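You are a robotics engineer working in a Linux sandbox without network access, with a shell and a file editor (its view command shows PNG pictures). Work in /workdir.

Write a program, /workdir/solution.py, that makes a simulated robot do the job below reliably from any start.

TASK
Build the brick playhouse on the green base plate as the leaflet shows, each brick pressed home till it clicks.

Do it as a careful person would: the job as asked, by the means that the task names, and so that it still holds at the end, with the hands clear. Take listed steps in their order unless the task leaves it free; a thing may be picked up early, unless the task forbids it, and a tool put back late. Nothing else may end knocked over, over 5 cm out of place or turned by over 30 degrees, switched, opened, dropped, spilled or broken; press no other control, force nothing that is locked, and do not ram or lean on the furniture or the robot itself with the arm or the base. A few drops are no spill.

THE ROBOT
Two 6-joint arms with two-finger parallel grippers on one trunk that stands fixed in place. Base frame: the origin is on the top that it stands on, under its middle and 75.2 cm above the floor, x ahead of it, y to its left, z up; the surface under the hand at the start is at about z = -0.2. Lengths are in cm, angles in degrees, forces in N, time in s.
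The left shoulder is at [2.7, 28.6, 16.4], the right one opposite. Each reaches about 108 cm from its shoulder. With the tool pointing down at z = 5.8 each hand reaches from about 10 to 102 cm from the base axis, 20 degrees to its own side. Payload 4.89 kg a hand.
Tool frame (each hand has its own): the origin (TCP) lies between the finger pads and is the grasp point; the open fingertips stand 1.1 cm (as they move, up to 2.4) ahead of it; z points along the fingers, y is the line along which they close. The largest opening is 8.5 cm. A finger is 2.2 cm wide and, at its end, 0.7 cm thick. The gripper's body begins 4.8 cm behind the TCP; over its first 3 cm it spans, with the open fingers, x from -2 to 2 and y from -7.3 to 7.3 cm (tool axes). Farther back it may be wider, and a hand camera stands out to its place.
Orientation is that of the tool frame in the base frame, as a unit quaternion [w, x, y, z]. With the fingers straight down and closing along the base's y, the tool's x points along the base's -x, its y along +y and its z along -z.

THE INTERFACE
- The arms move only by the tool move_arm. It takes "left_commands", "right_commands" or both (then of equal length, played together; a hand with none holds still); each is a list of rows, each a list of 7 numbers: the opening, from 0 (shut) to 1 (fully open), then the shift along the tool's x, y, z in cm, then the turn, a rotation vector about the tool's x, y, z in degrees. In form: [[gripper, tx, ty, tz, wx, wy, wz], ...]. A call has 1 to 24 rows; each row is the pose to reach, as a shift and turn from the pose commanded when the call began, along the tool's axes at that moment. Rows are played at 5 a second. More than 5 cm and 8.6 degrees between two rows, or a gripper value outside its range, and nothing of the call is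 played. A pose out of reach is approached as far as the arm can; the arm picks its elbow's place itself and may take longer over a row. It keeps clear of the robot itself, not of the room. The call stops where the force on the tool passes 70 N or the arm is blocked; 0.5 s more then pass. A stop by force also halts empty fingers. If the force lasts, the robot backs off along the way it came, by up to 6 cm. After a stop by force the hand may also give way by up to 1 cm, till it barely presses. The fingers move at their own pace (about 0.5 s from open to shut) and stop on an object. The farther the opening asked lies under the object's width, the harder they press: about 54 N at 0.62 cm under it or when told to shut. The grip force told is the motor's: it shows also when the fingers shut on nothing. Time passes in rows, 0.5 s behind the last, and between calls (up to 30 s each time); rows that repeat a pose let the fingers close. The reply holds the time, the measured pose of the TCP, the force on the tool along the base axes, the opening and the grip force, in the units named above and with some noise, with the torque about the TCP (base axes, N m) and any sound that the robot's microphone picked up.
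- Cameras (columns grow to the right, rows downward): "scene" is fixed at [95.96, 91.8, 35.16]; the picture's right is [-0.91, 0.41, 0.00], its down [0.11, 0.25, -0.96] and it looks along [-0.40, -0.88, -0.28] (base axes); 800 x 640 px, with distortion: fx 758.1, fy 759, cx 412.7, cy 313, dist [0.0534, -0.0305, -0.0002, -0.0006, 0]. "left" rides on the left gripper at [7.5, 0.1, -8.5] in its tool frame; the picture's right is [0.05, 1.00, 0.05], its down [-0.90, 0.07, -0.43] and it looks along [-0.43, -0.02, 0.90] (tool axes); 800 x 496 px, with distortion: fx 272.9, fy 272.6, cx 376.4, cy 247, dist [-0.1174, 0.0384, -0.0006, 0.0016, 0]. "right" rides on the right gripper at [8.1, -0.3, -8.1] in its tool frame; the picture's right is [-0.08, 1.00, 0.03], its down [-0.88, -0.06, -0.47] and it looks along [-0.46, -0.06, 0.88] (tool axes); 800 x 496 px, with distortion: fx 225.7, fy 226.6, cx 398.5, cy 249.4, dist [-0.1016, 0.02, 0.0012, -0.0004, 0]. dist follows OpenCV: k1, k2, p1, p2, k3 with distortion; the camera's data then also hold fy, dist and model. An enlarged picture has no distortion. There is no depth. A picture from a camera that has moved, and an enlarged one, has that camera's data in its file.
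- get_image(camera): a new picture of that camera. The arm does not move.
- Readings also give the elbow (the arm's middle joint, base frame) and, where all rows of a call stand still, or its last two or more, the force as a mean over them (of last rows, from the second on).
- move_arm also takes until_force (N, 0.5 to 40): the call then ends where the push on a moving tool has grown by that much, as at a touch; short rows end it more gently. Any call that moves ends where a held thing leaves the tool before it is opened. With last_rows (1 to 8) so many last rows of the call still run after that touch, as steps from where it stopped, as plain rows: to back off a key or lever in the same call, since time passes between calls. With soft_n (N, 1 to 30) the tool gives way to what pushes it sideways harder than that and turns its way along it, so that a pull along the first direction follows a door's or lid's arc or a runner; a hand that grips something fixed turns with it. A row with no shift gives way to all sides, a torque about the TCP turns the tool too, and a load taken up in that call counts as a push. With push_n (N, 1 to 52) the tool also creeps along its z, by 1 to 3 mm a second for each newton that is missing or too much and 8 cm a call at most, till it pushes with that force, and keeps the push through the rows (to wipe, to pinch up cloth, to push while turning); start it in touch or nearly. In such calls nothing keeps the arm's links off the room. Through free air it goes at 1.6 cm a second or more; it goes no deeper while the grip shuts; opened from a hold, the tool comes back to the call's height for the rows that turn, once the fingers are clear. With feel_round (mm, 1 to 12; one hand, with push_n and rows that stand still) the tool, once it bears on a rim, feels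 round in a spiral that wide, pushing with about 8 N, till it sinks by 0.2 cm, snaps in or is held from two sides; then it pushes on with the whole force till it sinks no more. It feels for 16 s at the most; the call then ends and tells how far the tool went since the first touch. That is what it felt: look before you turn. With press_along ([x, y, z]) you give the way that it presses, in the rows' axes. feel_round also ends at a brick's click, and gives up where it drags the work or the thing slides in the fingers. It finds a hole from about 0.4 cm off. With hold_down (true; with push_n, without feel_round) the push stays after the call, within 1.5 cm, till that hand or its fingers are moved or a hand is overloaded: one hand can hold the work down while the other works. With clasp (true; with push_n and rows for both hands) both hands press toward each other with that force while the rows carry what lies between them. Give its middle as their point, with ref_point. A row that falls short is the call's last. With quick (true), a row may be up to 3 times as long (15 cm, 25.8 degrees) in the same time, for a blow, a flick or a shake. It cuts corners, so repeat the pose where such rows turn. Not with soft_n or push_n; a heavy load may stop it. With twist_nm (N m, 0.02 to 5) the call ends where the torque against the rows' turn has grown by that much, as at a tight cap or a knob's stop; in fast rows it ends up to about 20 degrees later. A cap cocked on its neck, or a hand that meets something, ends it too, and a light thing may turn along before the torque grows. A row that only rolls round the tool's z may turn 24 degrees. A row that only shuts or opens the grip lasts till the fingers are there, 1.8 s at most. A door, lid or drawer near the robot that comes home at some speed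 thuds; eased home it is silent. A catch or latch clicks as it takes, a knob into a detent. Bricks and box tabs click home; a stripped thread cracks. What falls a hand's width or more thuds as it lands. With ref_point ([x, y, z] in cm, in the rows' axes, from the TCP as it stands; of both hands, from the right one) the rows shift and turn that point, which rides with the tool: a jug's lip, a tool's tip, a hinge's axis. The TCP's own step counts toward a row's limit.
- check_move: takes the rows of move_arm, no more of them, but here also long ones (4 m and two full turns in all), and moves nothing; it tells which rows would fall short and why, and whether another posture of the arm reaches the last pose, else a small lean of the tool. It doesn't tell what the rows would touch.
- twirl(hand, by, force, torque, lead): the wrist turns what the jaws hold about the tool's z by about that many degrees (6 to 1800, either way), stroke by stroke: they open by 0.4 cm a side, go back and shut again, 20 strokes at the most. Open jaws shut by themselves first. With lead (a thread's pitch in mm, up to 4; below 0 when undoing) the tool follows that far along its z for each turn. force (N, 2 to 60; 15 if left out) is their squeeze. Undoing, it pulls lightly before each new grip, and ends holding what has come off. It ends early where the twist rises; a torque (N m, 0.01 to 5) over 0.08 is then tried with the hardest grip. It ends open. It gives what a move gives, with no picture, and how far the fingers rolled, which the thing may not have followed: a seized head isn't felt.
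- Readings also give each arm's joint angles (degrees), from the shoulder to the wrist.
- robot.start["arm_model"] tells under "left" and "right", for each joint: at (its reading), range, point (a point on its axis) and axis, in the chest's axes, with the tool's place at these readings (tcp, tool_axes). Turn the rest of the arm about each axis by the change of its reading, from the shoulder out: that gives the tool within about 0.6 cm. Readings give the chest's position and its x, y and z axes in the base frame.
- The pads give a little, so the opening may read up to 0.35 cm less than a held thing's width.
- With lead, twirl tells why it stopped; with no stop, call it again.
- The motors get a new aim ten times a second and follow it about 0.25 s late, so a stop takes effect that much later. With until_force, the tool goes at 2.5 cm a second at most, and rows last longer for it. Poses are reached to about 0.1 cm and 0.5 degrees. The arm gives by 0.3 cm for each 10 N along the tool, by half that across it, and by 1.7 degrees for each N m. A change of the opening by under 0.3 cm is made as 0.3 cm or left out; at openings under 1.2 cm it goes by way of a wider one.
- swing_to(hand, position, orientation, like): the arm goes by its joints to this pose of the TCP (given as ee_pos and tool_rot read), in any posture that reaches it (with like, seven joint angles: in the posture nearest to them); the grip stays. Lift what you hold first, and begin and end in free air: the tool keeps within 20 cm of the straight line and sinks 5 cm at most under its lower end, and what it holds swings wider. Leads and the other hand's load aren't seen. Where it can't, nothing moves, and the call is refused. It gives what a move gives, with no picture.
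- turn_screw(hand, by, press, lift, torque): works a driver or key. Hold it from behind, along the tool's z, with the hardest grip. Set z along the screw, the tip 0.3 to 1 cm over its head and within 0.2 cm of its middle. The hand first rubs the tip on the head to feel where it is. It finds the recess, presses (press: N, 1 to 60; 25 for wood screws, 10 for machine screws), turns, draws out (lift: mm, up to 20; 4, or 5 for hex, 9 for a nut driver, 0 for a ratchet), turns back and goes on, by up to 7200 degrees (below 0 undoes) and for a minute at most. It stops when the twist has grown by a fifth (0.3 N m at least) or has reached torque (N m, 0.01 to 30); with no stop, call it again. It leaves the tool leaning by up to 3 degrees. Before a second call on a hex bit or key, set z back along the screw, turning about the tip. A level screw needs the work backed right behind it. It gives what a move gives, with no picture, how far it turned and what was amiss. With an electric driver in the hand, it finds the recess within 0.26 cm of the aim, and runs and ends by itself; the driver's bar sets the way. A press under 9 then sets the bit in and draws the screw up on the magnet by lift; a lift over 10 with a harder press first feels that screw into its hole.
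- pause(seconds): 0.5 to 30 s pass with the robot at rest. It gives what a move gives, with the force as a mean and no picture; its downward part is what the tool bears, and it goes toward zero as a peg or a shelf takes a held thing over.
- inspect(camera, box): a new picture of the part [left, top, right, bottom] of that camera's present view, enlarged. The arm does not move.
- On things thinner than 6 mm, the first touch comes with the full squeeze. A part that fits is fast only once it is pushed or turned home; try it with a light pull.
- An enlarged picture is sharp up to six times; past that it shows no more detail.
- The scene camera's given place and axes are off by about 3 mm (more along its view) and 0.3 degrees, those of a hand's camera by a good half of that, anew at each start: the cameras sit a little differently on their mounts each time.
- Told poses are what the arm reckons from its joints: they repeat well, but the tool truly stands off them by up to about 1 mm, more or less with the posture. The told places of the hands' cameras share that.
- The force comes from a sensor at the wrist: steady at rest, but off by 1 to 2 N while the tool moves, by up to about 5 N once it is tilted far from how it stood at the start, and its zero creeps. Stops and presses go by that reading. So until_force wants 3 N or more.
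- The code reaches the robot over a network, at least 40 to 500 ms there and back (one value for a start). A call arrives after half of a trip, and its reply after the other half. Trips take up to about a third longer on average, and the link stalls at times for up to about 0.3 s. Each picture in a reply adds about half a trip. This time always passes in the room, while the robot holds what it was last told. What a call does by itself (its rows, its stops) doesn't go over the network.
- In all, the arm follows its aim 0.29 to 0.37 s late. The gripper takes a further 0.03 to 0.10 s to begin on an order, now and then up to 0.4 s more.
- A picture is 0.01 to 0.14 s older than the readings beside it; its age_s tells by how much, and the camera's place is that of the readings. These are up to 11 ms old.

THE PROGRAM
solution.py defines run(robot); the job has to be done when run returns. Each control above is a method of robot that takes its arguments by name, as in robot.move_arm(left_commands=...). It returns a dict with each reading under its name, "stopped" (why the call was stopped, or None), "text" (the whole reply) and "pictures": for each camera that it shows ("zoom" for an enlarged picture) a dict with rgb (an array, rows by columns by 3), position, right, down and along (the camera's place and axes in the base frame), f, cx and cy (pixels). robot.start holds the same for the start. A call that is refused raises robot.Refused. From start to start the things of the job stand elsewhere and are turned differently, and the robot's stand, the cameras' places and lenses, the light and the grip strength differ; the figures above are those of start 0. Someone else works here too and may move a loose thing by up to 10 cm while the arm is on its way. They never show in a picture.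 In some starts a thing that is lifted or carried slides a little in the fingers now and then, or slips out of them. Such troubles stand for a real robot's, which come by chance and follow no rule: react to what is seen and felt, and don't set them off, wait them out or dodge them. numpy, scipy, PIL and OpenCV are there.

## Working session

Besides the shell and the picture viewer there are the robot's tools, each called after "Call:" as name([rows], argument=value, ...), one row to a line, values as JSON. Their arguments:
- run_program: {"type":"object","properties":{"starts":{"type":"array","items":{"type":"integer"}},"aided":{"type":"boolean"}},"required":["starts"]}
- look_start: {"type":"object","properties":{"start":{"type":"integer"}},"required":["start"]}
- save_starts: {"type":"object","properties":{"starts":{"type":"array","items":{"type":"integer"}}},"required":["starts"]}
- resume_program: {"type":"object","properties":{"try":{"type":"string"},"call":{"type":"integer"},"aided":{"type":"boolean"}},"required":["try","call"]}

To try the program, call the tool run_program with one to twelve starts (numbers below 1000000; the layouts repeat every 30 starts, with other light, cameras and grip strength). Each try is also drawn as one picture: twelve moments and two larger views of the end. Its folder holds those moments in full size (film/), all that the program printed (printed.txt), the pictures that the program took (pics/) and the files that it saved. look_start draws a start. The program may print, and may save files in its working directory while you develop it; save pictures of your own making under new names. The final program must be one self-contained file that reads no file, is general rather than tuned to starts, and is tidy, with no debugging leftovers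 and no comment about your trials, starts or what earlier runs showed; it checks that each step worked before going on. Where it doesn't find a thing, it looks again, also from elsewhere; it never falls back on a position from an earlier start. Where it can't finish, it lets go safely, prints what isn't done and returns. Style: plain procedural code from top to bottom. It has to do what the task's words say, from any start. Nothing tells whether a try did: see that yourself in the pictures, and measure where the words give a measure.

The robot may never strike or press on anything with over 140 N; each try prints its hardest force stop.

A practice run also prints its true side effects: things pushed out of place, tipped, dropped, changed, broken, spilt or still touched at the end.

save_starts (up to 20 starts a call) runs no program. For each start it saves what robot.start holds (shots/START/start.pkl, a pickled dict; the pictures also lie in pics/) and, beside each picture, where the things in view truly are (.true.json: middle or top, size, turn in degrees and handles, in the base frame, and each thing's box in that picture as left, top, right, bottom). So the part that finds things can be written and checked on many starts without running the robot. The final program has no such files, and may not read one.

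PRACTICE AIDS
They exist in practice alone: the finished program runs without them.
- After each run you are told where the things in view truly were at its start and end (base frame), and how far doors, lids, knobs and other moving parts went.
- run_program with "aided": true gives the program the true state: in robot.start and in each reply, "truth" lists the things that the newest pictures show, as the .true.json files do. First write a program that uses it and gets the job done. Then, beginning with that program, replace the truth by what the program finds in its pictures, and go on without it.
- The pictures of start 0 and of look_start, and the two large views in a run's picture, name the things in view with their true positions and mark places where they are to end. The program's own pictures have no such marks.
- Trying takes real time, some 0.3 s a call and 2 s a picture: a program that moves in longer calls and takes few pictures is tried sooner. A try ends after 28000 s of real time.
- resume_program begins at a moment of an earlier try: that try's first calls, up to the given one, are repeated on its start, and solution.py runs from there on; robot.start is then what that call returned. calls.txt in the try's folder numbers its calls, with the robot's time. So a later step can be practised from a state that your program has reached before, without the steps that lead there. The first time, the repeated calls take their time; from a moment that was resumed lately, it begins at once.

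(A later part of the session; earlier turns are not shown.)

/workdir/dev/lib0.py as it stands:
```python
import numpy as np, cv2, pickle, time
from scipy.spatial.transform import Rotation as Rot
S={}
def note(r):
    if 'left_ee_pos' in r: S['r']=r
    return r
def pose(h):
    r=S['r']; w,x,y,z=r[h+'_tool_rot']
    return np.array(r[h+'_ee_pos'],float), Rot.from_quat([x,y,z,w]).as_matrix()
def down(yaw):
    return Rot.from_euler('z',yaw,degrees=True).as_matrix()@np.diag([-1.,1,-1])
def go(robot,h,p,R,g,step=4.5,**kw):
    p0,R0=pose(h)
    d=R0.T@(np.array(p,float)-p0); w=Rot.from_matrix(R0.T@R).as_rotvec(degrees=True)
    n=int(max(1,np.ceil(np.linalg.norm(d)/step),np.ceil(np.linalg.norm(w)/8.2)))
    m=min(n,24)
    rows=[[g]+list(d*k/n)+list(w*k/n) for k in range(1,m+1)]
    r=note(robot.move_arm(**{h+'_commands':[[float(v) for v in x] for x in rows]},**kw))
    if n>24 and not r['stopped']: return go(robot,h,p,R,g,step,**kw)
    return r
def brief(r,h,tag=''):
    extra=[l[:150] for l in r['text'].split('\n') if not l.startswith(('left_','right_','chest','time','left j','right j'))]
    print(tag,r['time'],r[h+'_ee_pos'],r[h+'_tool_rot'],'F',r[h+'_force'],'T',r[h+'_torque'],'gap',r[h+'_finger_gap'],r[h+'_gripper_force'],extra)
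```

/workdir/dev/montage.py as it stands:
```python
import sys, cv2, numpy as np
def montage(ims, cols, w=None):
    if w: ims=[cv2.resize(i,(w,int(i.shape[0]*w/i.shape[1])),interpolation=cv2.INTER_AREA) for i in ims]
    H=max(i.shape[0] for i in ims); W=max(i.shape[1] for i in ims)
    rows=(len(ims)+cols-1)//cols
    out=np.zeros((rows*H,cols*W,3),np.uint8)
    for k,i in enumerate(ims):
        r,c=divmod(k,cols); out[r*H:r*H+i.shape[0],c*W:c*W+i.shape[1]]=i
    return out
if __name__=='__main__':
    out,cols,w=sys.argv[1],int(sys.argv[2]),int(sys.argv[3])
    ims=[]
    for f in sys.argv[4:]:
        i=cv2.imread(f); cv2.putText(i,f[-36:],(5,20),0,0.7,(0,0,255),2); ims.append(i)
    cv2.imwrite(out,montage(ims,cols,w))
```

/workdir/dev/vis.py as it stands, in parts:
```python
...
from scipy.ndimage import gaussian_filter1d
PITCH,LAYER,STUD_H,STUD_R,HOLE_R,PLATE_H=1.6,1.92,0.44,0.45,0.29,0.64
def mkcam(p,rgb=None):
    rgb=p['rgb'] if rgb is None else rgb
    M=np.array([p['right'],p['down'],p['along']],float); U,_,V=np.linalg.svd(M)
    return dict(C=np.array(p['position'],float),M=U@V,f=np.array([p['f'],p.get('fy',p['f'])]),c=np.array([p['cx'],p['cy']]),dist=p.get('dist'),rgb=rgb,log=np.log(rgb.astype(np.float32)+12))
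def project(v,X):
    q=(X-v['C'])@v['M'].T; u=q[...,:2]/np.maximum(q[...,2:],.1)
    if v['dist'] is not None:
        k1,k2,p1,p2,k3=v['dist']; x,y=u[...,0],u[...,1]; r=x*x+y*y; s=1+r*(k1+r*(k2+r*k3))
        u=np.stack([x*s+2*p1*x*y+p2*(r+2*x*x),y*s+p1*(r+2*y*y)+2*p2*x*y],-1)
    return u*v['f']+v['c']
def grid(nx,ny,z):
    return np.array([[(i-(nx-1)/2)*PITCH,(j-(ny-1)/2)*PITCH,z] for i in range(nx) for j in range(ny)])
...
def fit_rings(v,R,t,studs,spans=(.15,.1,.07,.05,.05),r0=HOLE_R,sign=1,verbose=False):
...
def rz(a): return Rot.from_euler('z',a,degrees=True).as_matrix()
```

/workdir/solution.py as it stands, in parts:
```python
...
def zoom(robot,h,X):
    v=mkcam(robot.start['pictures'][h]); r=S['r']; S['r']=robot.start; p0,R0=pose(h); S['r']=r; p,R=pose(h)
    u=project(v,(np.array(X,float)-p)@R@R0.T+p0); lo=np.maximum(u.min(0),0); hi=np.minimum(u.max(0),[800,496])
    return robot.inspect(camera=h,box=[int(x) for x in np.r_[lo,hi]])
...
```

Call:
run_program(starts=[3,6,25])

```text
start 3: the program ran to its end; ended at 12 s after 18 calls; force stops 0; side effects: none; picture: runs/007_start3/film.png
truly, at the start (base frame, cm): green base plate middle [56.0, 4.1, -0.4], turned 68.0 degrees; brown two-by-four brick middle [53.1, 20.9, 1.1], turned 27.0 degrees; brown two-by-four brick middle [48.5, -24.0, 1.1], turned 173.0 degrees; brown two-by-four brick middle [64.7, 41.3, 1.1], turned 136.0 degrees; white one-by-two window frame middle [72.0, -20.6, 1.2], turned 43.0 degrees; yellow two-by-four brick middle [44.3, 32.6, 1.1], turned -19.0 degrees; yellow two-by-four brick middle [51.7, 33.2, 1.1], turned 84.0 degrees; yellow two-by-two brick middle [45.1, -18.1, 1.1], turned 67.0 degrees; yellow two-by-two brick middle [66.0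, -31.4, 1.1], turned -113.0 degrees; yellow two-by-four brick middle [57.7, -36.9, 1.1], turned 28.0 degrees; yellow two-by-four brick middle [42.3, -32.0, 1.1], turned -39.0 degrees; yellow two-by-six brick middle [50.1, 48.7, 0.8], turned 146.0 degrees; red three-by-three sloped brick middle [62.4, -19.7, 1.1], turned -84.0 degrees; red three-by-three sloped brick middle [47.1, -42.1, 1.1], turned -11.0 degrees; red three-by-three sloped brick middle [39.6, -40.0, 0.9], turned -92.0 degrees; red three-by-three sloped brick middle [55.7, -20.5, 1.1], turned -63.0 degrees
truly, at the end (base frame, cm): green base plate middle [56.0, 4.1, -0.4], turned 68.0 degrees; brown two-by-four brick middle [53.1, 20.9, 1.1], turned 27.0 degrees; brown two-by-four brick middle [48.5, -24.0, 1.1], turned 173.0 degrees; brown two-by-four brick middle [64.7, 41.3, 1.1], turned 136.0 degrees; white one-by-two window frame middle [72.0, -20.6, 1.2], turned 43.0 degrees; yellow two-by-four brick middle [44.3, 32.6, 1.1], turned -19.0 degrees; yellow two-by-four brick middle [51.7, 33.2, 1.1], turned 84.0 degrees; yellow two-by-two brick middle [45.1, -18.1, 1.1], turned 67.0 degrees; yellow two-by-two brick middle [66.0, -31.4, 1.1], turned -113.0 degrees; yellow two-by-four brick middle [57.7, -36.9, 1.1], turned 28.0 degrees; yellow two-by-four brick middle [42.3, -32.0, 1.1], turned -39.0 degrees; yellow two-by-six brick middle [50.1, 48.7, 0.8], turned 146.0 degrees; red three-by-three sloped brick middle [62.4, -19.7, 1.1], turned -84.0 degrees; red three-by-three sloped brick middle [47.1, -42.1, 1.1], turned -11.0 degrees; red three-by-three sloped brick middle [39.6, -40.0, 0.9], turned -92.0 degrees; red three-by-three sloped brick middle [55.7, -20.5, 1.1], turned -63.0 degrees

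start 6: the program ran to its end; ended at 12 s after 18 calls; force stops 0; side effects: none; picture: runs/007_start6/film.png
truly, at the start (base frame, cm): green base plate middle [45.7, 2.5, 0.5], turned 125.0 degrees; brown two-by-four brick middle [63.2, -17.2, 2.0], turned -32.0 degrees; brown two-by-four brick middle [57.4, 35.7, 2.0], turned -35.0 degrees; brown two-by-four brick middle [62.3, 44.6, 2.0], turned -115.0 degrees; white one-by-two window frame middle [43.7, -39.7, 2.9], turned -99.0 degrees; yellow two-by-four brick middle [55.5, 43.6, 2.0], turned -15.0 degrees; yellow two-by-four brick middle [46.9, -18.5, 2.0], turned 9.0 degrees; yellow two-by-two brick middle [38.8, -17.3, 2.0], turned 159.0 degrees; yellow two-by-two brick middle [74.1, 45.0, 1.8], turned -70.0 degrees; yellow two-by-four brick middle [36.0, -24.0, 2.0], turned -43.0 degrees; yellow two-by-four brick middle [70.7, 28.5, 2.0], turned -85.0 degrees; yellow two-by-six brick middle [45.9, 37.9, 2.0], turned -106.0 degrees; red three-by-three sloped brick middle [54.4, -18.3, 2.0], turned 28.0 degrees; red three-by-three sloped brick middle [49.0, -40.6, 2.0], turned -90.0 degrees; red three-by-three sloped brick middle [38.5, -35.5, 2.0], turned 53.0 degrees; red three-by-three sloped brick middle [55.0, -25.8, 2.0], turned -26.0 degrees
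truly, at the end (base frame, cm): green base plate middle [45.7, 2.5, 0.5], turned 125.0 degrees; brown two-by-four brick middle [63.2, -17.2, 2.0], turned -32.0 degrees; brown two-by-four brick middle [57.4, 35.7, 2.0], turned -35.0 degrees; brown two-by-four brick middle [62.3, 44.6, 2.0], turned -115.0 degrees; white one-by-two window frame middle [43.7, -39.7, 2.9], turned -99.0 degrees; yellow two-by-four brick middle [55.5, 43.6, 2.0], turned -15.0 degrees; yellow two-by-four brick middle [46.9, -18.5, 2.0], turned 9.0 degrees; yellow two-by-two brick middle [38.8, -17.3, 2.0], turned 159.0 degrees; yellow two-by-two brick middle [74.1, 45.0, 1.8], turned -70.0 degrees; yellow two-by-four brick middle [36.0, -24.0, 2.0], turned -43.0 degrees; yellow two-by-four brick middle [70.7, 28.5, 2.0], turned -85.0 degrees; yellow two-by-six brick middle [45.9, 37.9, 2.0], turned -106.0 degrees; red three-by-three sloped brick middle [54.4, -18.3, 2.0], turned 28.0 degrees; red three-by-three sloped brick middle [49.0, -40.6, 2.0], turned -90.0 degrees; red three-by-three sloped brick middle [38.5, -35.5, 2.0], turned 53.0 degrees; red three-by-three sloped brick middle [55.0, -25.8, 2.0], turned -26.0 degrees

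start 25: the program ran to its end; ended at 12 s after 18 calls; force stops 0; side effects: none; picture: runs/007_start25/film.png
truly, at the start (base frame, cm): green base plate middle [52.2, 4.1, -0.5], turned -5.0 degrees; brown two-by-four brick middle [35.8, -19.3, 1.0], turned 157.0 degrees; brown two-by-four brick middle [61.0, 33.2, 1.0], turned 67.0 degrees; brown two-by-four brick middle [65.2, 41.9, 1.0], turned -18.0 degrees; white one-by-two window frame middle [35.4, -32.0, 1.9], turned 134.0 degrees; yellow two-by-four brick middle [50.6, 53.8, 0.7], turned 105.0 degrees; yellow two-by-four brick middle [49.0, 36.2, 1.0], turned 180.0 degrees; yellow two-by-two brick middle [38.3, -9.0, 1.0], turned -82.0 degrees; yellow two-by-two brick middle [67.6, 32.4, 1.0], turned 90.0 degrees; yellow two-by-four brick middle [56.8, -32.4, 1.0], turned -105.0 degrees; yellow two-by-four brick middle [42.7, -17.1, 1.0], turned -43.0 degrees; yellow two-by-six brick middle [44.2, 46.3, 1.0], turned -103.0 degrees; red three-by-three sloped brick middle [60.5, -14.4, 1.0], turned 96.0 degrees; red three-by-three sloped brick middle [45.6, -35.5, 1.0], turned -129.0 degrees; red three-by-three sloped brick middle [33.7, -13.4, 1.0], turned 89.0 degrees; red three-by-three sloped brick middle [53.8, -18.9, 1.0], turned 70.0 degrees
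truly, at the end (base frame, cm): green base plate middle [52.2, 4.1, -0.5], turned -5.0 degrees; brown two-by-four brick middle [35.8, -19.3, 1.0], turned 157.0 degrees; brown two-by-four brick middle [61.0, 33.2, 1.0], turned 67.0 degrees; brown two-by-four brick middle [65.2, 41.9, 1.0], turned -18.0 degrees; white one-by-two window frame middle [35.4, -32.0, 1.9], turned 134.0 degrees; yellow two-by-four brick middle [50.6, 53.8, 0.7], turned 105.0 degrees; yellow two-by-four brick middle [49.0, 36.2, 1.0], turned 180.0 degrees; yellow two-by-two brick middle [38.3, -9.0, 1.0], turned -82.0 degrees; yellow two-by-two brick middle [67.6, 32.4, 1.0], turned 90.0 degrees; yellow two-by-four brick middle [56.8, -32.4, 1.0], turned -105.0 degrees; yellow two-by-four brick middle [42.7, -17.1, 1.0], turned -43.0 degrees; yellow two-by-six brick middle [44.2, 46.3, 1.0], turned -103.0 degrees; red three-by-three sloped brick middle [60.5, -14.4, 1.0], turned 96.0 degrees; red three-by-three sloped brick middle [45.6, -35.5, 1.0], turned -129.0 degrees; red three-by-three sloped brick middle [33.7, -13.4, 1.0], turned 89.0 degrees; red three-by-three sloped brick middle [53.8, -18.9, 1.0], turned 70.0 degrees
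```

```bash
cd /workdir; R=$(ls -d runs/*start3|tail -1); python3 dev/montage.py dev/m1.png 4 500 $(ls $R/pics/*zoom.png)
```

```text
(no output)
```

View /workdir/dev/m1.png

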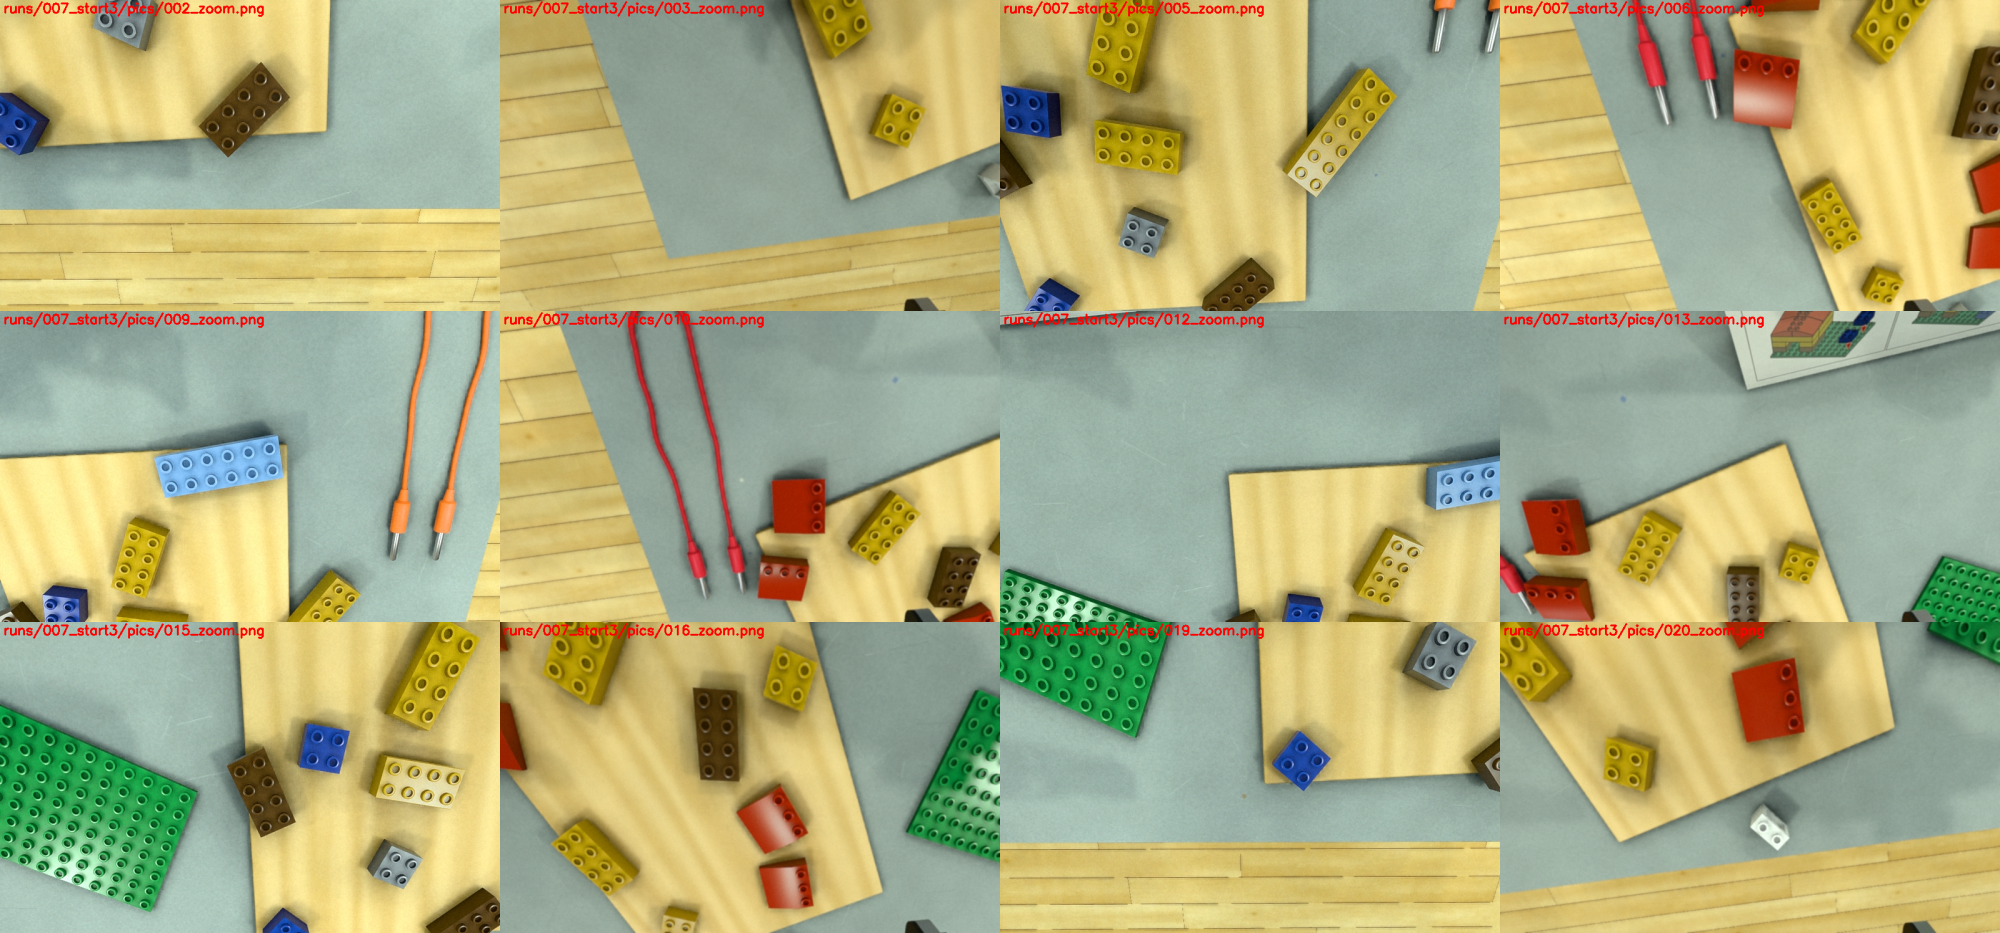

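```bash
cd /workdir; cat >> dev/vis.py <<'E'
def rays(v,uv):
    u=(np.asarray(uv,float)-v['c'])/v['f']
    return np.concatenate([u,np.ones_like(u[...,:1])],-1)@v['M']
def on_level(v,uv,z):
    d=rays(v,uv); return v['C']+d*((z-v['C'][2])/np.minimum(d[...,2],-.2))[...,None]
def stud_map(v,z,lo=None,hi=None,res=20):
    H,W=v['rgb'].shape[:2]
    if lo is None:
        c=on_level(v,[[0,0],[W,0],[0,H],[W,H]],z)[:,:2]; lo=np.maximum(c.min(0),v['C'][:2]-35); hi=np.minimum(c.max(0),v['C'][:2]+35)
    xs,ys=np.arange(lo[0],hi[0],1/res),np.arange(lo[1],hi[1],1/res)
    X=np.stack(np.broadcast_arrays(xs[None],ys[:,None],z),-1); uv=project(v,X).astype(np.float32)
    g=np.log(v['rgb'].astype(np.float32).sum(2)+30)
    k=v['f'][0]/(v['C'][2]-z)/res
    if k>1.3: g=cv2.GaussianBlur(g,(0,0),.4*k)
    g=cv2.GaussianBlur(cv2.remap(g,uv,None,cv2.INTER_LINEAR,borderMode=cv2.BORDER_REPLICATE),(0,0),.6)
    gy,gx=np.gradient(g); m=np.hypot(gx,gy)+.012
    a,b=np.meshgrid(*[np.arange(-9,10,dtype=np.float32)]*2); r=np.hypot(a,b)+1e-6; w=np.exp(-.5*((r-.28*res)/.6)**2); w/=w.sum()
    s=cv2.filter2D(gx/m,-1,w*a/r)+cv2.filter2D(gy/m,-1,w*b/r)
    s[(uv.min(2)<4)|(uv[...,0]>W-5)|(uv[...,1]>H-5)]=0
    pk=(s==cv2.dilate(s,np.ones((15,15))))&(s>.25)
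    return X[pk],s[pk]
E
cat > dev/t3.py <<'E'
import sys,json,glob,time; sys.path.insert(0,'dev')
from vis import *
from montage import montage
def load(f): return mkcam(json.load(open(f+'.json')),cv2.imread(f+'.png')[...,::-1])
ims=[]; A=[]
for f in sorted(glob.glob('runs/007*/pics/*zoom.png')):
    v=load(f[:-4]); t=time.time(); X,s=stud_map(v,2.4); t=time.time()-t; A+=list(s)
    im=v['rgb'][...,::-1].copy()
    for u,k in zip(project(v,X),s): cv2.circle(im,tuple(u.round().astype(int)),4,(255,0,255) if k>.5 else (255,255,0) if k>.4 else (0,0,0) if k>.33 else (255,255,255),-1)
    ims.append((len(s)-(s>.5).sum(),im))
print(t,np.histogram(A,np.arange(.25,.95,.05))[0])
ims.sort(key=lambda x:-x[0])
cv2.imwrite('dev/m1.png',montage([i for _,i in ims[:12]],4,500))
E
python3 dev/t3.py
```

```text
0.10871648788452148 [2972 1934 1533 1407 1242 1222 1104  609  305  121   54   62  204]
```

View /workdir/dev/m1.png

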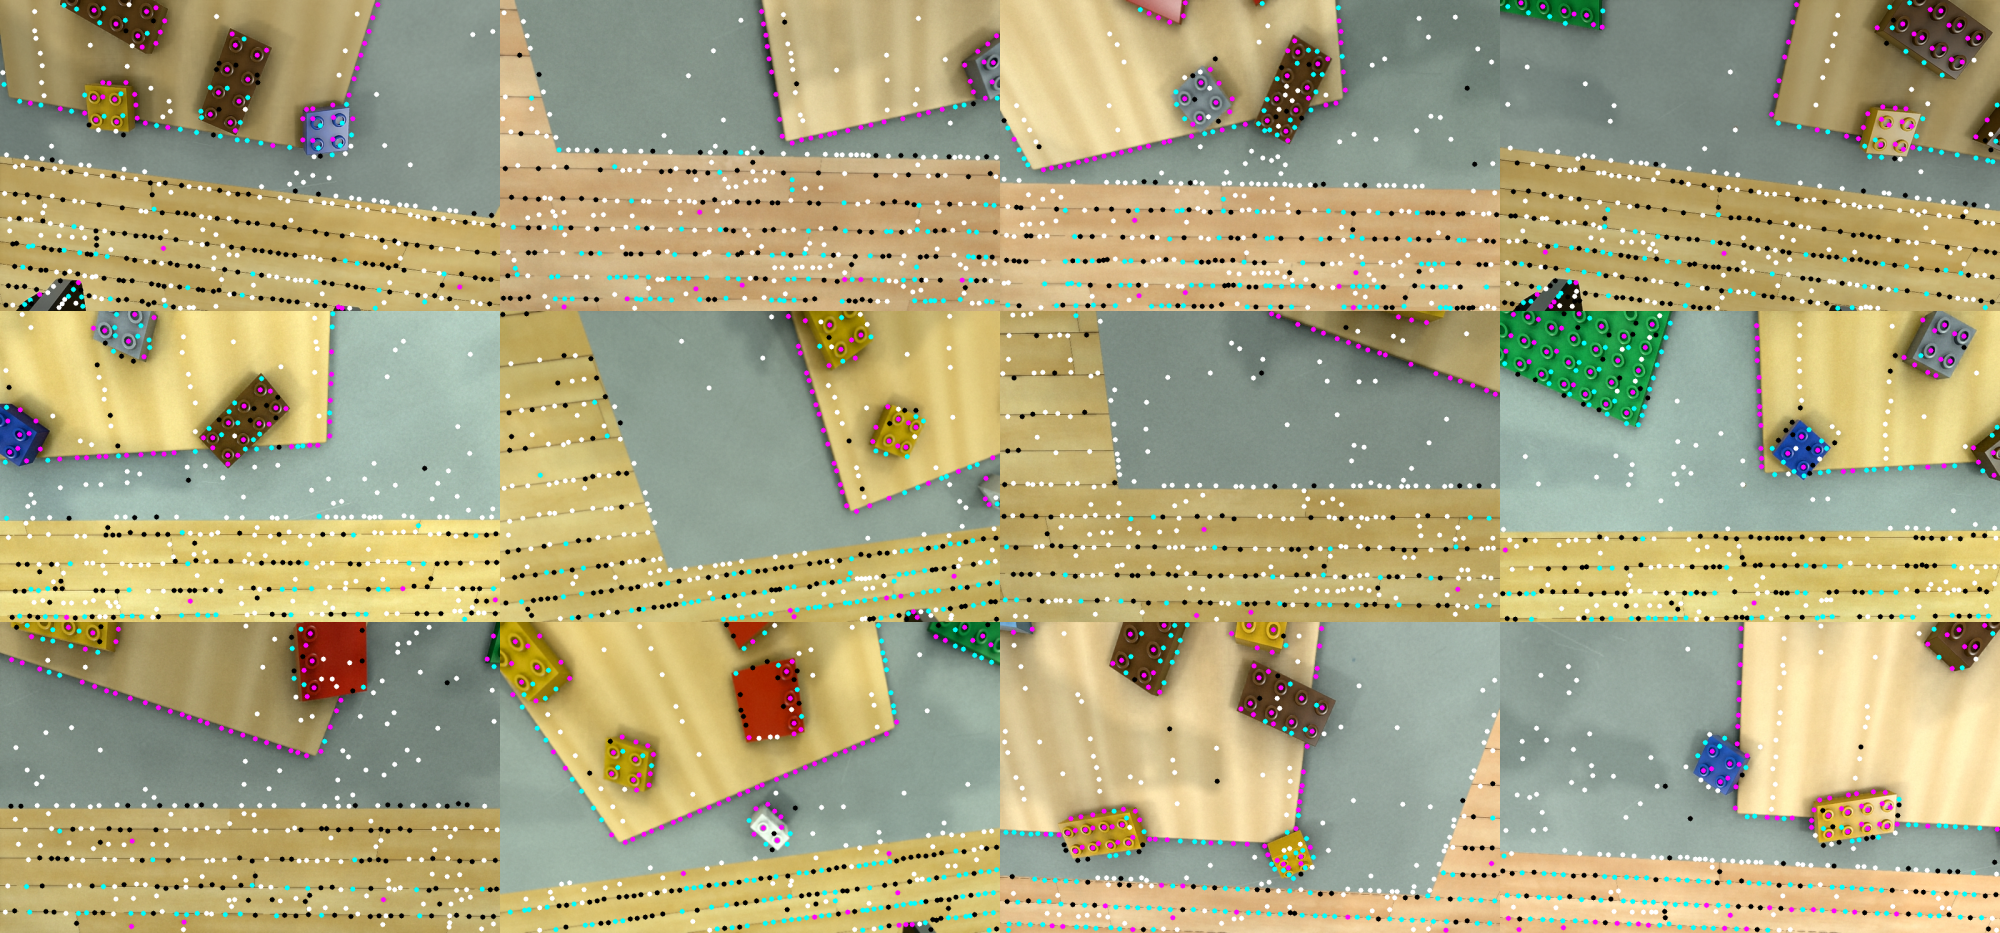

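```bash
cd /workdir; python3 - <<'E'
s=open('dev/vis.py').read()
s=s.replace("""    s=cv2.filter2D(gx/m,-1,w*a/r)+cv2.filter2D(gy/m,-1,w*b/r)
""","""    m=np.hypot(gx,gy); m=m/(m+.004); th=np.arctan2(gy,gx); ph=np.arctan2(b,a)
    s=sum(c*cv2.filter2D(m*f(n*th),-1,w*f(n*ph)) for n,c in ((1,.4),(2,.4),(3,.2)) for f in (np.cos,np.sin))
""")
open('dev/vis.py','w').write(s)
s=open('dev/t3.py').read()
s=s.replace("if k>.5 else (255,255,0) if k>.4 else (0,0,0) if k>.33 else (255,255,255),-1)","if k>.7 else (255,255,0) if k>.6 else (0,0,0) if k>.5 else (255,255,255),-1) if k>.45 else 0").replace("len(s)-(s>.5).sum()","((s>.5)&(s<.7)).sum()").replace(".95,","1.01,")
open('dev/t3.py','w').write(s)
E
python3 dev/t3.py
```

```text
0.18562769889831543 [5223 2478 1141  520  334   82   41   40   38   28   31   49  196  665
  255]
```

View /workdir/dev/m1.png

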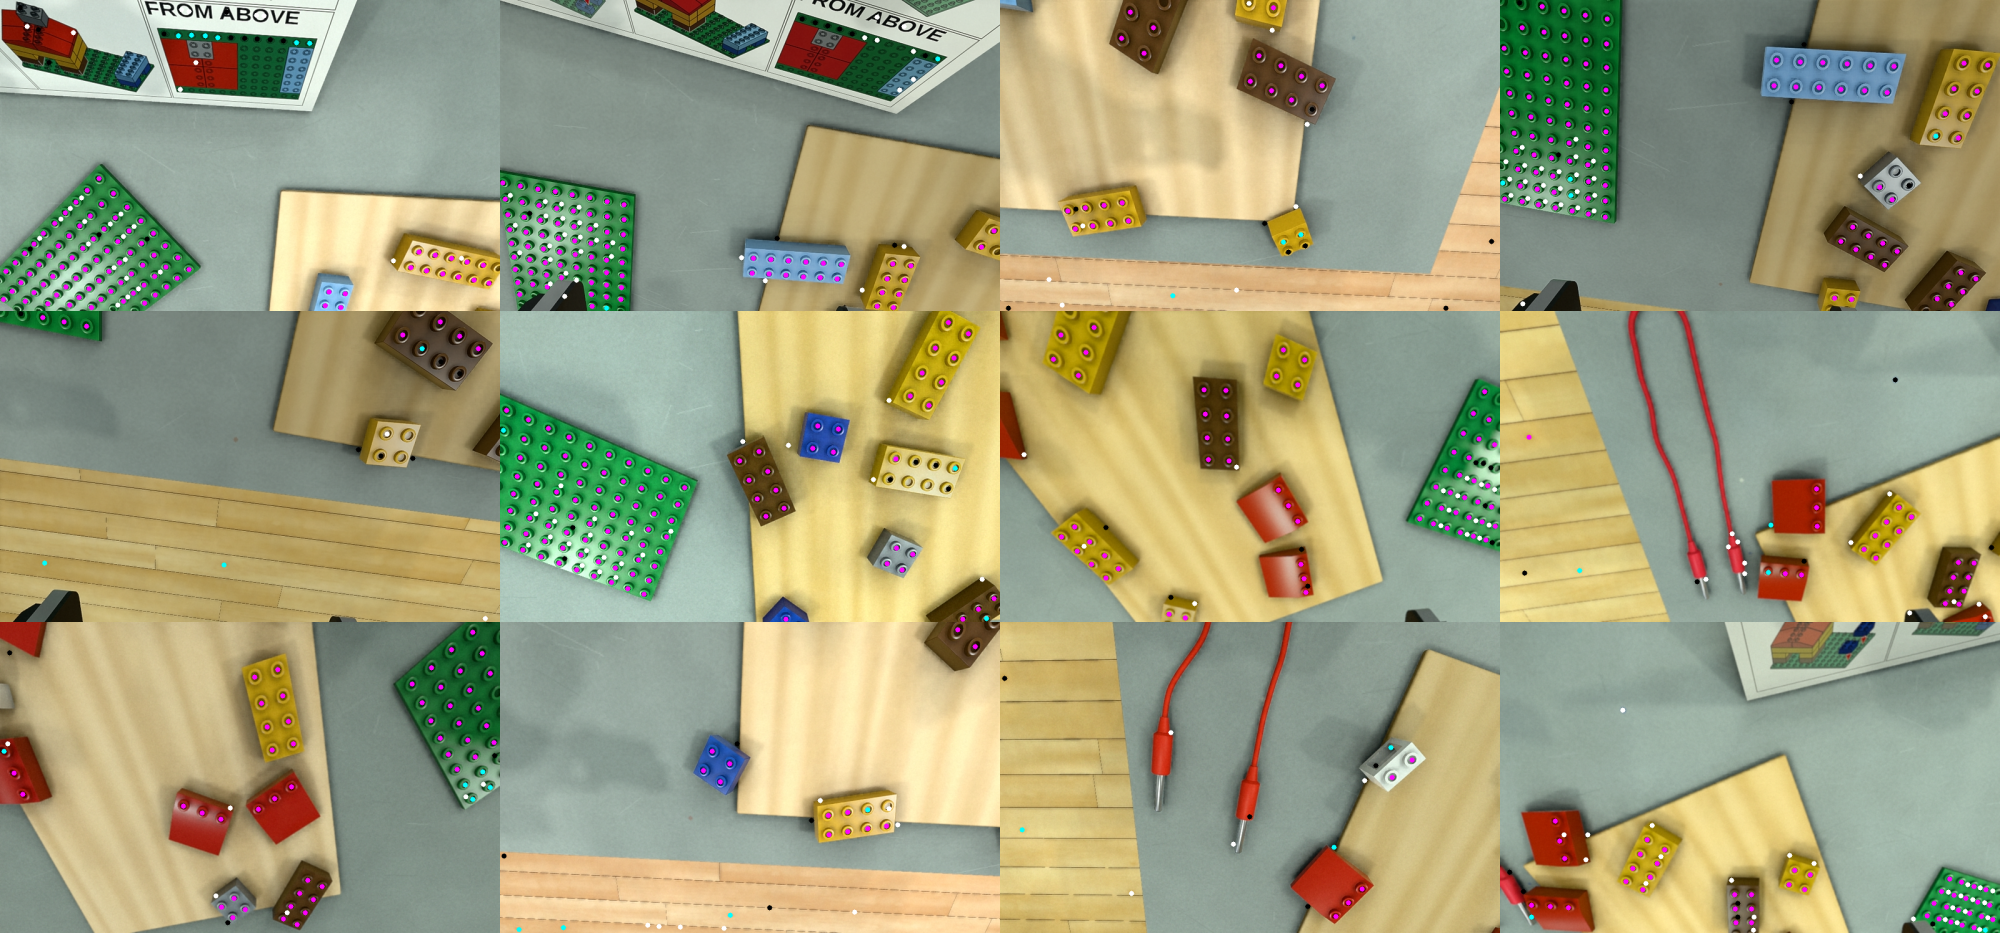

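```bash
cd /workdir; cat dev/lib0.py dev/vis.py > solution.py; cat >> solution.py <<'E'
AIM={}
def goa(robot,h,p,R,g,step=4.5,**kw):
    p0,R0=AIM[h]; p=np.array(p,float)
    d=R0.T@(p-p0); w=Rot.from_matrix(R0.T@R).as_rotvec(degrees=True)
    n=int(max(1,np.ceil(np.linalg.norm(d)/step),np.ceil(np.linalg.norm(w)/8.2)))
    rows=[[g]+list(d*k/n)+list(w*k/n) for k in range(1,n+1)]
    r=note(robot.move_arm(**{h+'_commands':[[float(v) for v in x] for x in rows]},**kw)); AIM[h]=(p,R)
    pm,Rm=pose(h); print(f"{np.linalg.norm(d):5.2f} {np.linalg.norm(w):5.1f} |",' '.join(f'{x:5.2f}' for x in np.r_[pm-p,Rot.from_matrix(Rm@R.T).as_rotvec(degrees=True)]))
def zoom(robot,h,X):
    v=mkcam(robot.start['pictures'][h]); r=S['r']; S['r']=robot.start; p0,R0=pose(h); S['r']=r; p,R=pose(h)
    u=project(v,(np.array(X,float)-p)@R@R0.T+p0); lo=np.maximum(u.min(0),0); hi=np.minimum(u.max(0),[800,496])
    return robot.inspect(camera=h,box=[int(x) for x in np.r_[lo,hi]])
def run(robot):
    note(robot.start); h='left'; AIM[h]=pose(h); rng=np.random.default_rng(0)
    c=np.array([45.6,5.2,.9]); X=np.array([[a*10.6,b*7.4,0] for a in (-1,1) for b in (-1,1)])@rz(-73).T+c
    for yaw,o in ((17,[0,0,16]),(-73,[0,-3,18]),(107,[0,3,18])):
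        goa(robot,h,c+o,down(yaw),1); zoom(robot,h,X); print(S['r']['left_ee_pos'],S['r']['left_tool_rot'])
    for k in range(7):
        p=np.array([50,10,10])+rng.uniform(-8,8,3)*[1,1,.1]; y=rng.uniform(-60,60)
        goa(robot,h,p,down(y),1)
        p=p+rng.uniform(-.2,.2,3)+[0,0,-3]; y+=rng.uniform(-.8,.8)
        goa(robot,h,p,down(y),1)
        p=p+rng.uniform(-.05,.05,3)+[0,0,-1]
        goa(robot,h,p,down(y),1,step=.12)
    print(' '*1500)
E
```

```text
(no output)
```

Call:
run_program(starts=[0])

```text
start 0: the program ran to its end; ended at 54 s after 27 calls; force stops 0; side effects: none; picture: runs/008_start0/film.png
truly, at the start (base frame, cm): green base plate middle [45.6, 5.2, 0.4], turned -73.0 degrees; brown two-by-four brick middle [49.5, -40.1, 1.8], turned -10.0 degrees; brown two-by-four brick middle [39.0, 23.6, 1.8], turned -151.0 degrees; brown two-by-four brick middle [54.6, 47.0, 1.8], turned 61.0 degrees; white one-by-two window frame middle [66.0, -37.0, 2.8], turned -69.0 degrees; yellow two-by-four brick middle [44.8, -22.8, 1.8], turned 153.0 degrees; yellow two-by-four brick middle [57.7, 38.9, 1.8], turned 71.0 degrees; yellow two-by-two brick middle [62.9, 39.0, 1.8], turned 175.0 degrees; yellow two-by-two brick middle [62.3, 21.3, 1.8], turned 87.0 degrees; yellow two-by-four brick middle [39.7, -27.9, 1.8], turned -68.0 degrees; yellow two-by-four brick middle [63.1, 46.2, 1.8], turned 157.0 degrees; yellow two-by-six brick middle [47.5, 26.8, 1.8], turned -110.0 degrees; red three-by-three sloped brick middle [56.0, -24.3, 1.8], turned -90.0 degrees; red three-by-three sloped brick middle [68.3, -14.1, 1.0], turned -90.0 degrees; red three-by-three sloped brick middle [35.4, -31.1, 1.8], turned 3.0 degrees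; red three-by-three sloped brick middle [50.7, -18.2, 1.8], turned -171.0 degrees
truly, at the end (base frame, cm): green base plate middle [45.6, 5.2, 0.4], turned -73.0 degrees; brown two-by-four brick middle [49.5, -40.1, 1.8], turned -10.0 degrees; brown two-by-four brick middle [39.0, 23.6, 1.8], turned -151.0 degrees; brown two-by-four brick middle [54.6, 47.0, 1.8], turned 61.0 degrees; white one-by-two window frame middle [66.0, -37.0, 2.8], turned -69.0 degrees; yellow two-by-four brick middle [44.8, -22.8, 1.8], turned 153.0 degrees; yellow two-by-four brick middle [57.7, 38.9, 1.8], turned 71.0 degrees; yellow two-by-two brick middle [62.9, 39.0, 1.8], turned 175.0 degrees; yellow two-by-two brick middle [62.3, 21.3, 1.8], turned 87.0 degrees; yellow two-by-four brick middle [39.7, -27.9, 1.8], turned -68.0 degrees; yellow two-by-four brick middle [63.1, 46.2, 1.8], turned 157.0 degrees; yellow two-by-six brick middle [47.5, 26.8, 1.8], turned -110.0 degrees; red three-by-three sloped brick middle [56.0, -24.3, 1.8], turned -90.0 degrees; red three-by-three sloped brick middle [68.3, -14.1, 1.0], turned -90.0 degrees; red three-by-three sloped brick middle [35.4, -31.1, 1.8], turned 3.0 degrees; red three-by-three sloped brick middle [50.7, -18.2, 1.8], turned -171.0 degrees
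2.96   0.4 | -0.03 -0.01  0.06  0.21  0.15 -0.09
 0.97   0.0 | -0.01 -0.03 -0.03  0.10 -0.06 -0.09
14.33  85.2 | -0.04  0.06 -0.00 -0.33 -0.08 -0.01
 2.99   0.3 | -0.04  0.03  0.08 -0.22 -0.05  0.31
 1.04   0.0 | -0.03  0.04  0.01 -0.22 -0.05  0.31
12.40  41.2 | -0.03 -0.03 -0.02 -0.23  0.03  0.18
 2.94   0.2 | -0.05  0.01  0.00 -0.24 -0.09  0.05
 1.04   0.0 | -0.04  0.02 -0.05 -0.24 -0.09  0.05
 4.12  12.0 | -0.01  0.00 -0.05  0.00  0.23  0.10
 3.07   0.1 | -0.04  0.01  0.04  0.00  0.34 -0.02
 1.02   0.0 | -0.01 -0.04 -0.01  0.00  0.34 -0.02
 8.77  16.4 | -0.03 -0.04 -0.02 -0.34 -0.04 -0.08
 2.89   0.4 |  0.00 -0.02 -0.05 -0.24  0.09  0.34
 1.02   0.0 | -0.08  0.02 -0.02 -0.24  0.09  0.34
 9.38  46.7 | -0.01 -0.03 -0.03  0.05 -0.25  0.16
 3.13   0.7 | -0.01 -0.01 -0.05  0.08 -0.14 -0.01
 0.98   0.0 | -0.05  0.04 -0.02 -0.07 -0.22 -0.01
 8.68  14.4 | -0.07 -0.04 -0.04 -0.05 -0.11  0.16
 3.03   0.7 | -0.02 -0.06  0.01  0.26  0.01 -0.05
 0.99   0.0 | -0.00 -0.04 -0.00  0.26  0.01  0.10
```

```bash
cd /workdir; R=$(ls -d runs/*|tail -1); cut -c1-100 $R/printed.txt
```

```text
21.70  17.1 | -0.01  0.03  0.03 -0.10 -0.13  0.14
[45.59, 5.23, 16.93] [0.001, -0.149, 0.989, -0.001]
 3.61  90.0 |  0.01 -0.01 -0.02 -0.02  0.16 -0.01
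[45.61, 2.19, 18.88] [-0.001, 0.595, 0.804, -0.001]
 6.00 180.0 | -0.03  0.04  0.02 -0.09  0.07  0.09
[45.57, 8.24, 18.92] [0.001, 0.804, -0.594, 0.0]
11.82 165.0 | -0.01  0.00  0.02  0.10 -0.06  0.22
 2.96   0.4 | -0.03 -0.01  0.06  0.21  0.15 -0.09
 0.97   0.0 | -0.01 -0.03 -0.03  0.10 -0.06 -0.09
14.33  85.2 | -0.04  0.06 -0.00 -0.33 -0.08 -0.01
 2.99   0.3 | -0.04  0.03  0.08 -0.22 -0.05  0.31
 1.04   0.0 | -0.03  0.04  0.01 -0.22 -0.05  0.31
12.40  41.2 | -0.03 -0.03 -0.02 -0.23  0.03  0.18
 2.94   0.2 | -0.05  0.01  0.00 -0.24 -0.09  0.05
 1.04   0.0 | -0.04  0.02 -0.05 -0.24 -0.09  0.05
 4.12  12.0 | -0.01  0.00 -0.05  0.00  0.23  0.10
 3.07   0.1 | -0.04  0.01  0.04  0.00  0.34 -0.02
 1.02   0.0 | -0.01 -0.04 -0.01  0.00  0.34 -0.02
 8.77  16.4 | -0.03 -0.04 -0.02 -0.34 -0.04 -0.08
 2.89   0.4 |  0.00 -0.02 -0.05 -0.24  0.09  0.34
 1.02   0.0 | -0.08  0.02 -0.02 -0.24  0.09  0.34
 9.38  46.7 | -0.01 -0.03 -0.03  0.05 -0.25  0.16
 3.13   0.7 | -0.01 -0.01 -0.05  0.08 -0.14 -0.01
 0.98   0.0 | -0.05  0.04 -0.02 -0.07 -0.22 -0.01
 8.68  14.4 | -0.07 -0.04 -0.04 -0.05 -0.11  0.16
 3.03   0.7 | -0.02 -0.06  0.01  0.26  0.01 -0.05
 0.99   0.0 | -0.00 -0.04 -0.00  0.26  0.01  0.10
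                                                                                                    
```

```bash
cd /workdir
cat >> dev/vis.py <<'E'
def colour_at(v,X,r=.37):
    a=np.arange(12)*np.pi/6; uv=project(v,X[:,None]+r*np.stack([np.cos(a),np.sin(a),0*a],-1)).astype(np.float32)
    return np.median(cv2.remap(v['rgb'],uv,None,cv2.INTER_LINEAR),1)
def lattice(P):
    z=P[:,0]+1j*P[:,1]; d=(z[:,None]-z).ravel(); d=d[(abs(d)>1.35)&(abs(d)<1.85)]
    a=np.median(abs(d))*np.exp(1j*np.angle((d**4).sum())/4)
    o=z[np.argmin(abs(z-np.median(z.real)-1j*np.median(z.imag)))]
    for reach in (3,6,20):
        k=(z-o)/a; n=np.round(k); ok=(abs(k-n)<.15)&(abs(k)<reach)
        a,o=np.linalg.lstsq(np.c_[n[ok],np.ones(ok.sum())],z[ok],rcond=None)[0]
    return a,o,n[ok]
def find_plate(v,z=.7,verbose=False):
    X,s=stud_map(v,z); X=X[s>.7]; c=colour_at(v,X); X=X[(c[:,1]>1.3*c[:,0])&(c[:,1]>1.1*c[:,2])]
    a,o,n=lattice(X); w,h=np.ptp(n.real),np.ptp(n.imag)
    c=o+a*(n.real.min()+w/2+1j*(n.imag.min()+h/2)); yaw=np.degrees(np.angle(a))+(90 if h>w else 0)
    if verbose: print(len(n),w,h,abs(a))
    t=v['C']+(np.array([c.real,c.imag,z])-v['C'])*PITCH/abs(a)-[0,0,PLATE_H+STUD_H]
    return fit_rings(v,rz((yaw+90)%180-90),t,grid(12,8,PLATE_H+STUD_H),verbose=verbose)
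E
sed -i 's/1.6,1.92,0.44,0.45,0.29,0.64/1.6,1.92,0.44,0.45,0.285,0.64/' dev/vis.py
cat > dev/t4.py <<'E'
import sys,json,glob,time; sys.path.insert(0,'dev')
from vis import *
np.set_printoptions(suppress=True,precision=3)
def load(f): return mkcam(json.load(open(f+'.json')),cv2.imread(f+'.png')[...,::-1])
for f in sorted(glob.glob('runs/008*/pics/*zoom.png')):
    v=load(f[:-4]); t0=time.time(); R,t=find_plate(v,verbose=True); print(time.time()-t0)
    fit_rings(v,R,t,grid(12,8,PLATE_H+STUD_H),spans=(.07,.05),r0=.45,sign=-1,verbose=True)
    if '002' in f: R0,T0=R,t
v=load('runs/005_start0/pics/040_zoom')
Rp,tp=fit_rings(v,R0,T0,grid(12,8,PLATE_H+STUD_H),verbose=True)
Rb,tb=fit_rings(v,rz(17),np.array([41.75,12.4,1.7])+tp-[45.6,5.25,-.2],grid(4,2,LAYER+STUD_H),verbose=True)
print('rel',(Rp.T@(tb-tp)-[-8,-1.6,PLATE_H]).round(3),'top',(Rp.T@(tb+Rb[:,2]*2.36-tp)-[-8,-1.6,PLATE_H+2.36]).round(3))
E
python3 dev/t4.py
```

```text
91 7.0 11.0 1.5808943951657497
n 96 r 0.291 mad 0.0045 t [45.744  5.398 -0.678] ypr [-72.85  -0.03  -0.26]
0.21792173385620117
n 96 r 0.463 mad 0.0079 t [45.747  5.403 -0.708] ypr [-72.83   0.05  -0.24]
96 7.0 11.0 1.5841165765454368
n 96 r 0.29 mad 0.0078 t [45.733  5.109 -0.648] ypr [-72.85   0.41   0.01]
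0.28994059562683105
n 96 r 0.466 mad 0.0104 t [45.737  5.114 -0.667] ypr [-72.83   0.25  -0.01]
96 7.0 11.0 1.5825086465639606
n 96 r 0.288 mad 0.0074 t [45.455  5.396 -0.679] ypr [-72.84  -0.35  -0.08]
0.26533055305480957
n 96 r 0.467 mad 0.0097 t [45.456  5.401 -0.697] ypr [-72.85  -0.46  -0.04]
n 59 r 0.278 mad 0.0085 t [45.778  5.408 -0.662] ypr [-72.86  -0.06  -0.23]
n 8 r 0.285 mad 0.0056 t [41.964 12.553  1.25 ] ypr [16.86 -0.06 -0.15]
rel [0.05  0.054 1.274] top [0.046 0.042 1.274]
```

```bash
cd /workdir; cat >> dev/lib0.py <<'E'
AIM={}
def goa(robot,h,p,R,g,step=4.5,**kw):
    p0,R0=AIM[h]; p=np.array(p,float)
    d=R0.T@(p-p0); w=Rot.from_matrix(R0.T@R).as_rotvec(degrees=True)
    n=int(max(1,np.ceil(np.linalg.norm(d)/step),np.ceil(np.linalg.norm(w)/8.2)))
    rows=[[g]+list(d*k/n)+list(w*k/n) for k in range(1,n+1)]
    r=note(robot.move_arm(**{h+'_commands':[[float(v) for v in x] for x in rows]},**kw))
    if r['stopped']:
        u=(p-p0)/np.linalg.norm(p-p0); p=p0+u*(u@(pose(h)[0]-p0))
    AIM[h]=(p,R); return r
E
cat dev/lib0.py dev/vis.py > solution.py; cat >> solution.py <<'E'
def run(robot):
    np.set_printoptions(suppress=True,precision=3)
    note(robot.start); h='left'; AIM[h]=pose(h)
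    st={'Rp':rz(-72.86),'tp':np.array([45.778,5.408,-.662])}
    p,R=pose(h); hb=R.T@(np.array([41.964,12.553,1.25])-p); HR=R.T@rz(16.86)
    def meas():
        v=mkcam(robot.inspect(camera=h,box=[140,120,620,418])['pictures']['zoom']); p,R=pose(h)
        st['Rp'],st['tp']=Rp,tp=fit_rings(v,st['Rp'],st['tp'],grid(12,8,PLATE_H+STUD_H))
        Rb,tb=fit_rings(v,R@HR,p+R@hb,grid(4,2,LAYER+STUD_H))
        top=Rp.T@(tb+Rb[:,2]*2.36-tp)-[-8,-1.6,PLATE_H+2.36]
        print('  rel',(Rp.T@(tb-tp)-[-8,-1.6,PLATE_H]),'top',top,'ypr',Rot.from_matrix(Rp.T@Rb).as_euler('ZYX',degrees=True).round(2),'plate',tp)
        return top
    e=meas(); Ra=AIM[h][1]
    for off in ([0,-.12],[0,-.08],[0,-.05],[0,-.02],[0,0],[0,0]):
        p=pose(h)[0]+rz(-72.86)@(np.r_[off,.8]-e)
        goa(robot,h,p,Ra,0)
        r=goa(robot,h,p-[0,0,1.2],Ra,0,step=.1,until_force=5); print(off,r[h+'_ee_pos'],r[h+'_force'],(r['stopped'] or '')[:20],[l for l in r['text'].split('\n') if 'click' in l])
        e=meas()
        if e[2]<.3: break
    for k in range(2):
        r=goa(robot,h,AIM[h][0]-[0,0,2],Ra,0,step=.2,until_force=20+20*k); brief(r,h); meas()
    print(r.keys())
    print(' '*1500)
E
```

```text
(no output)
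```

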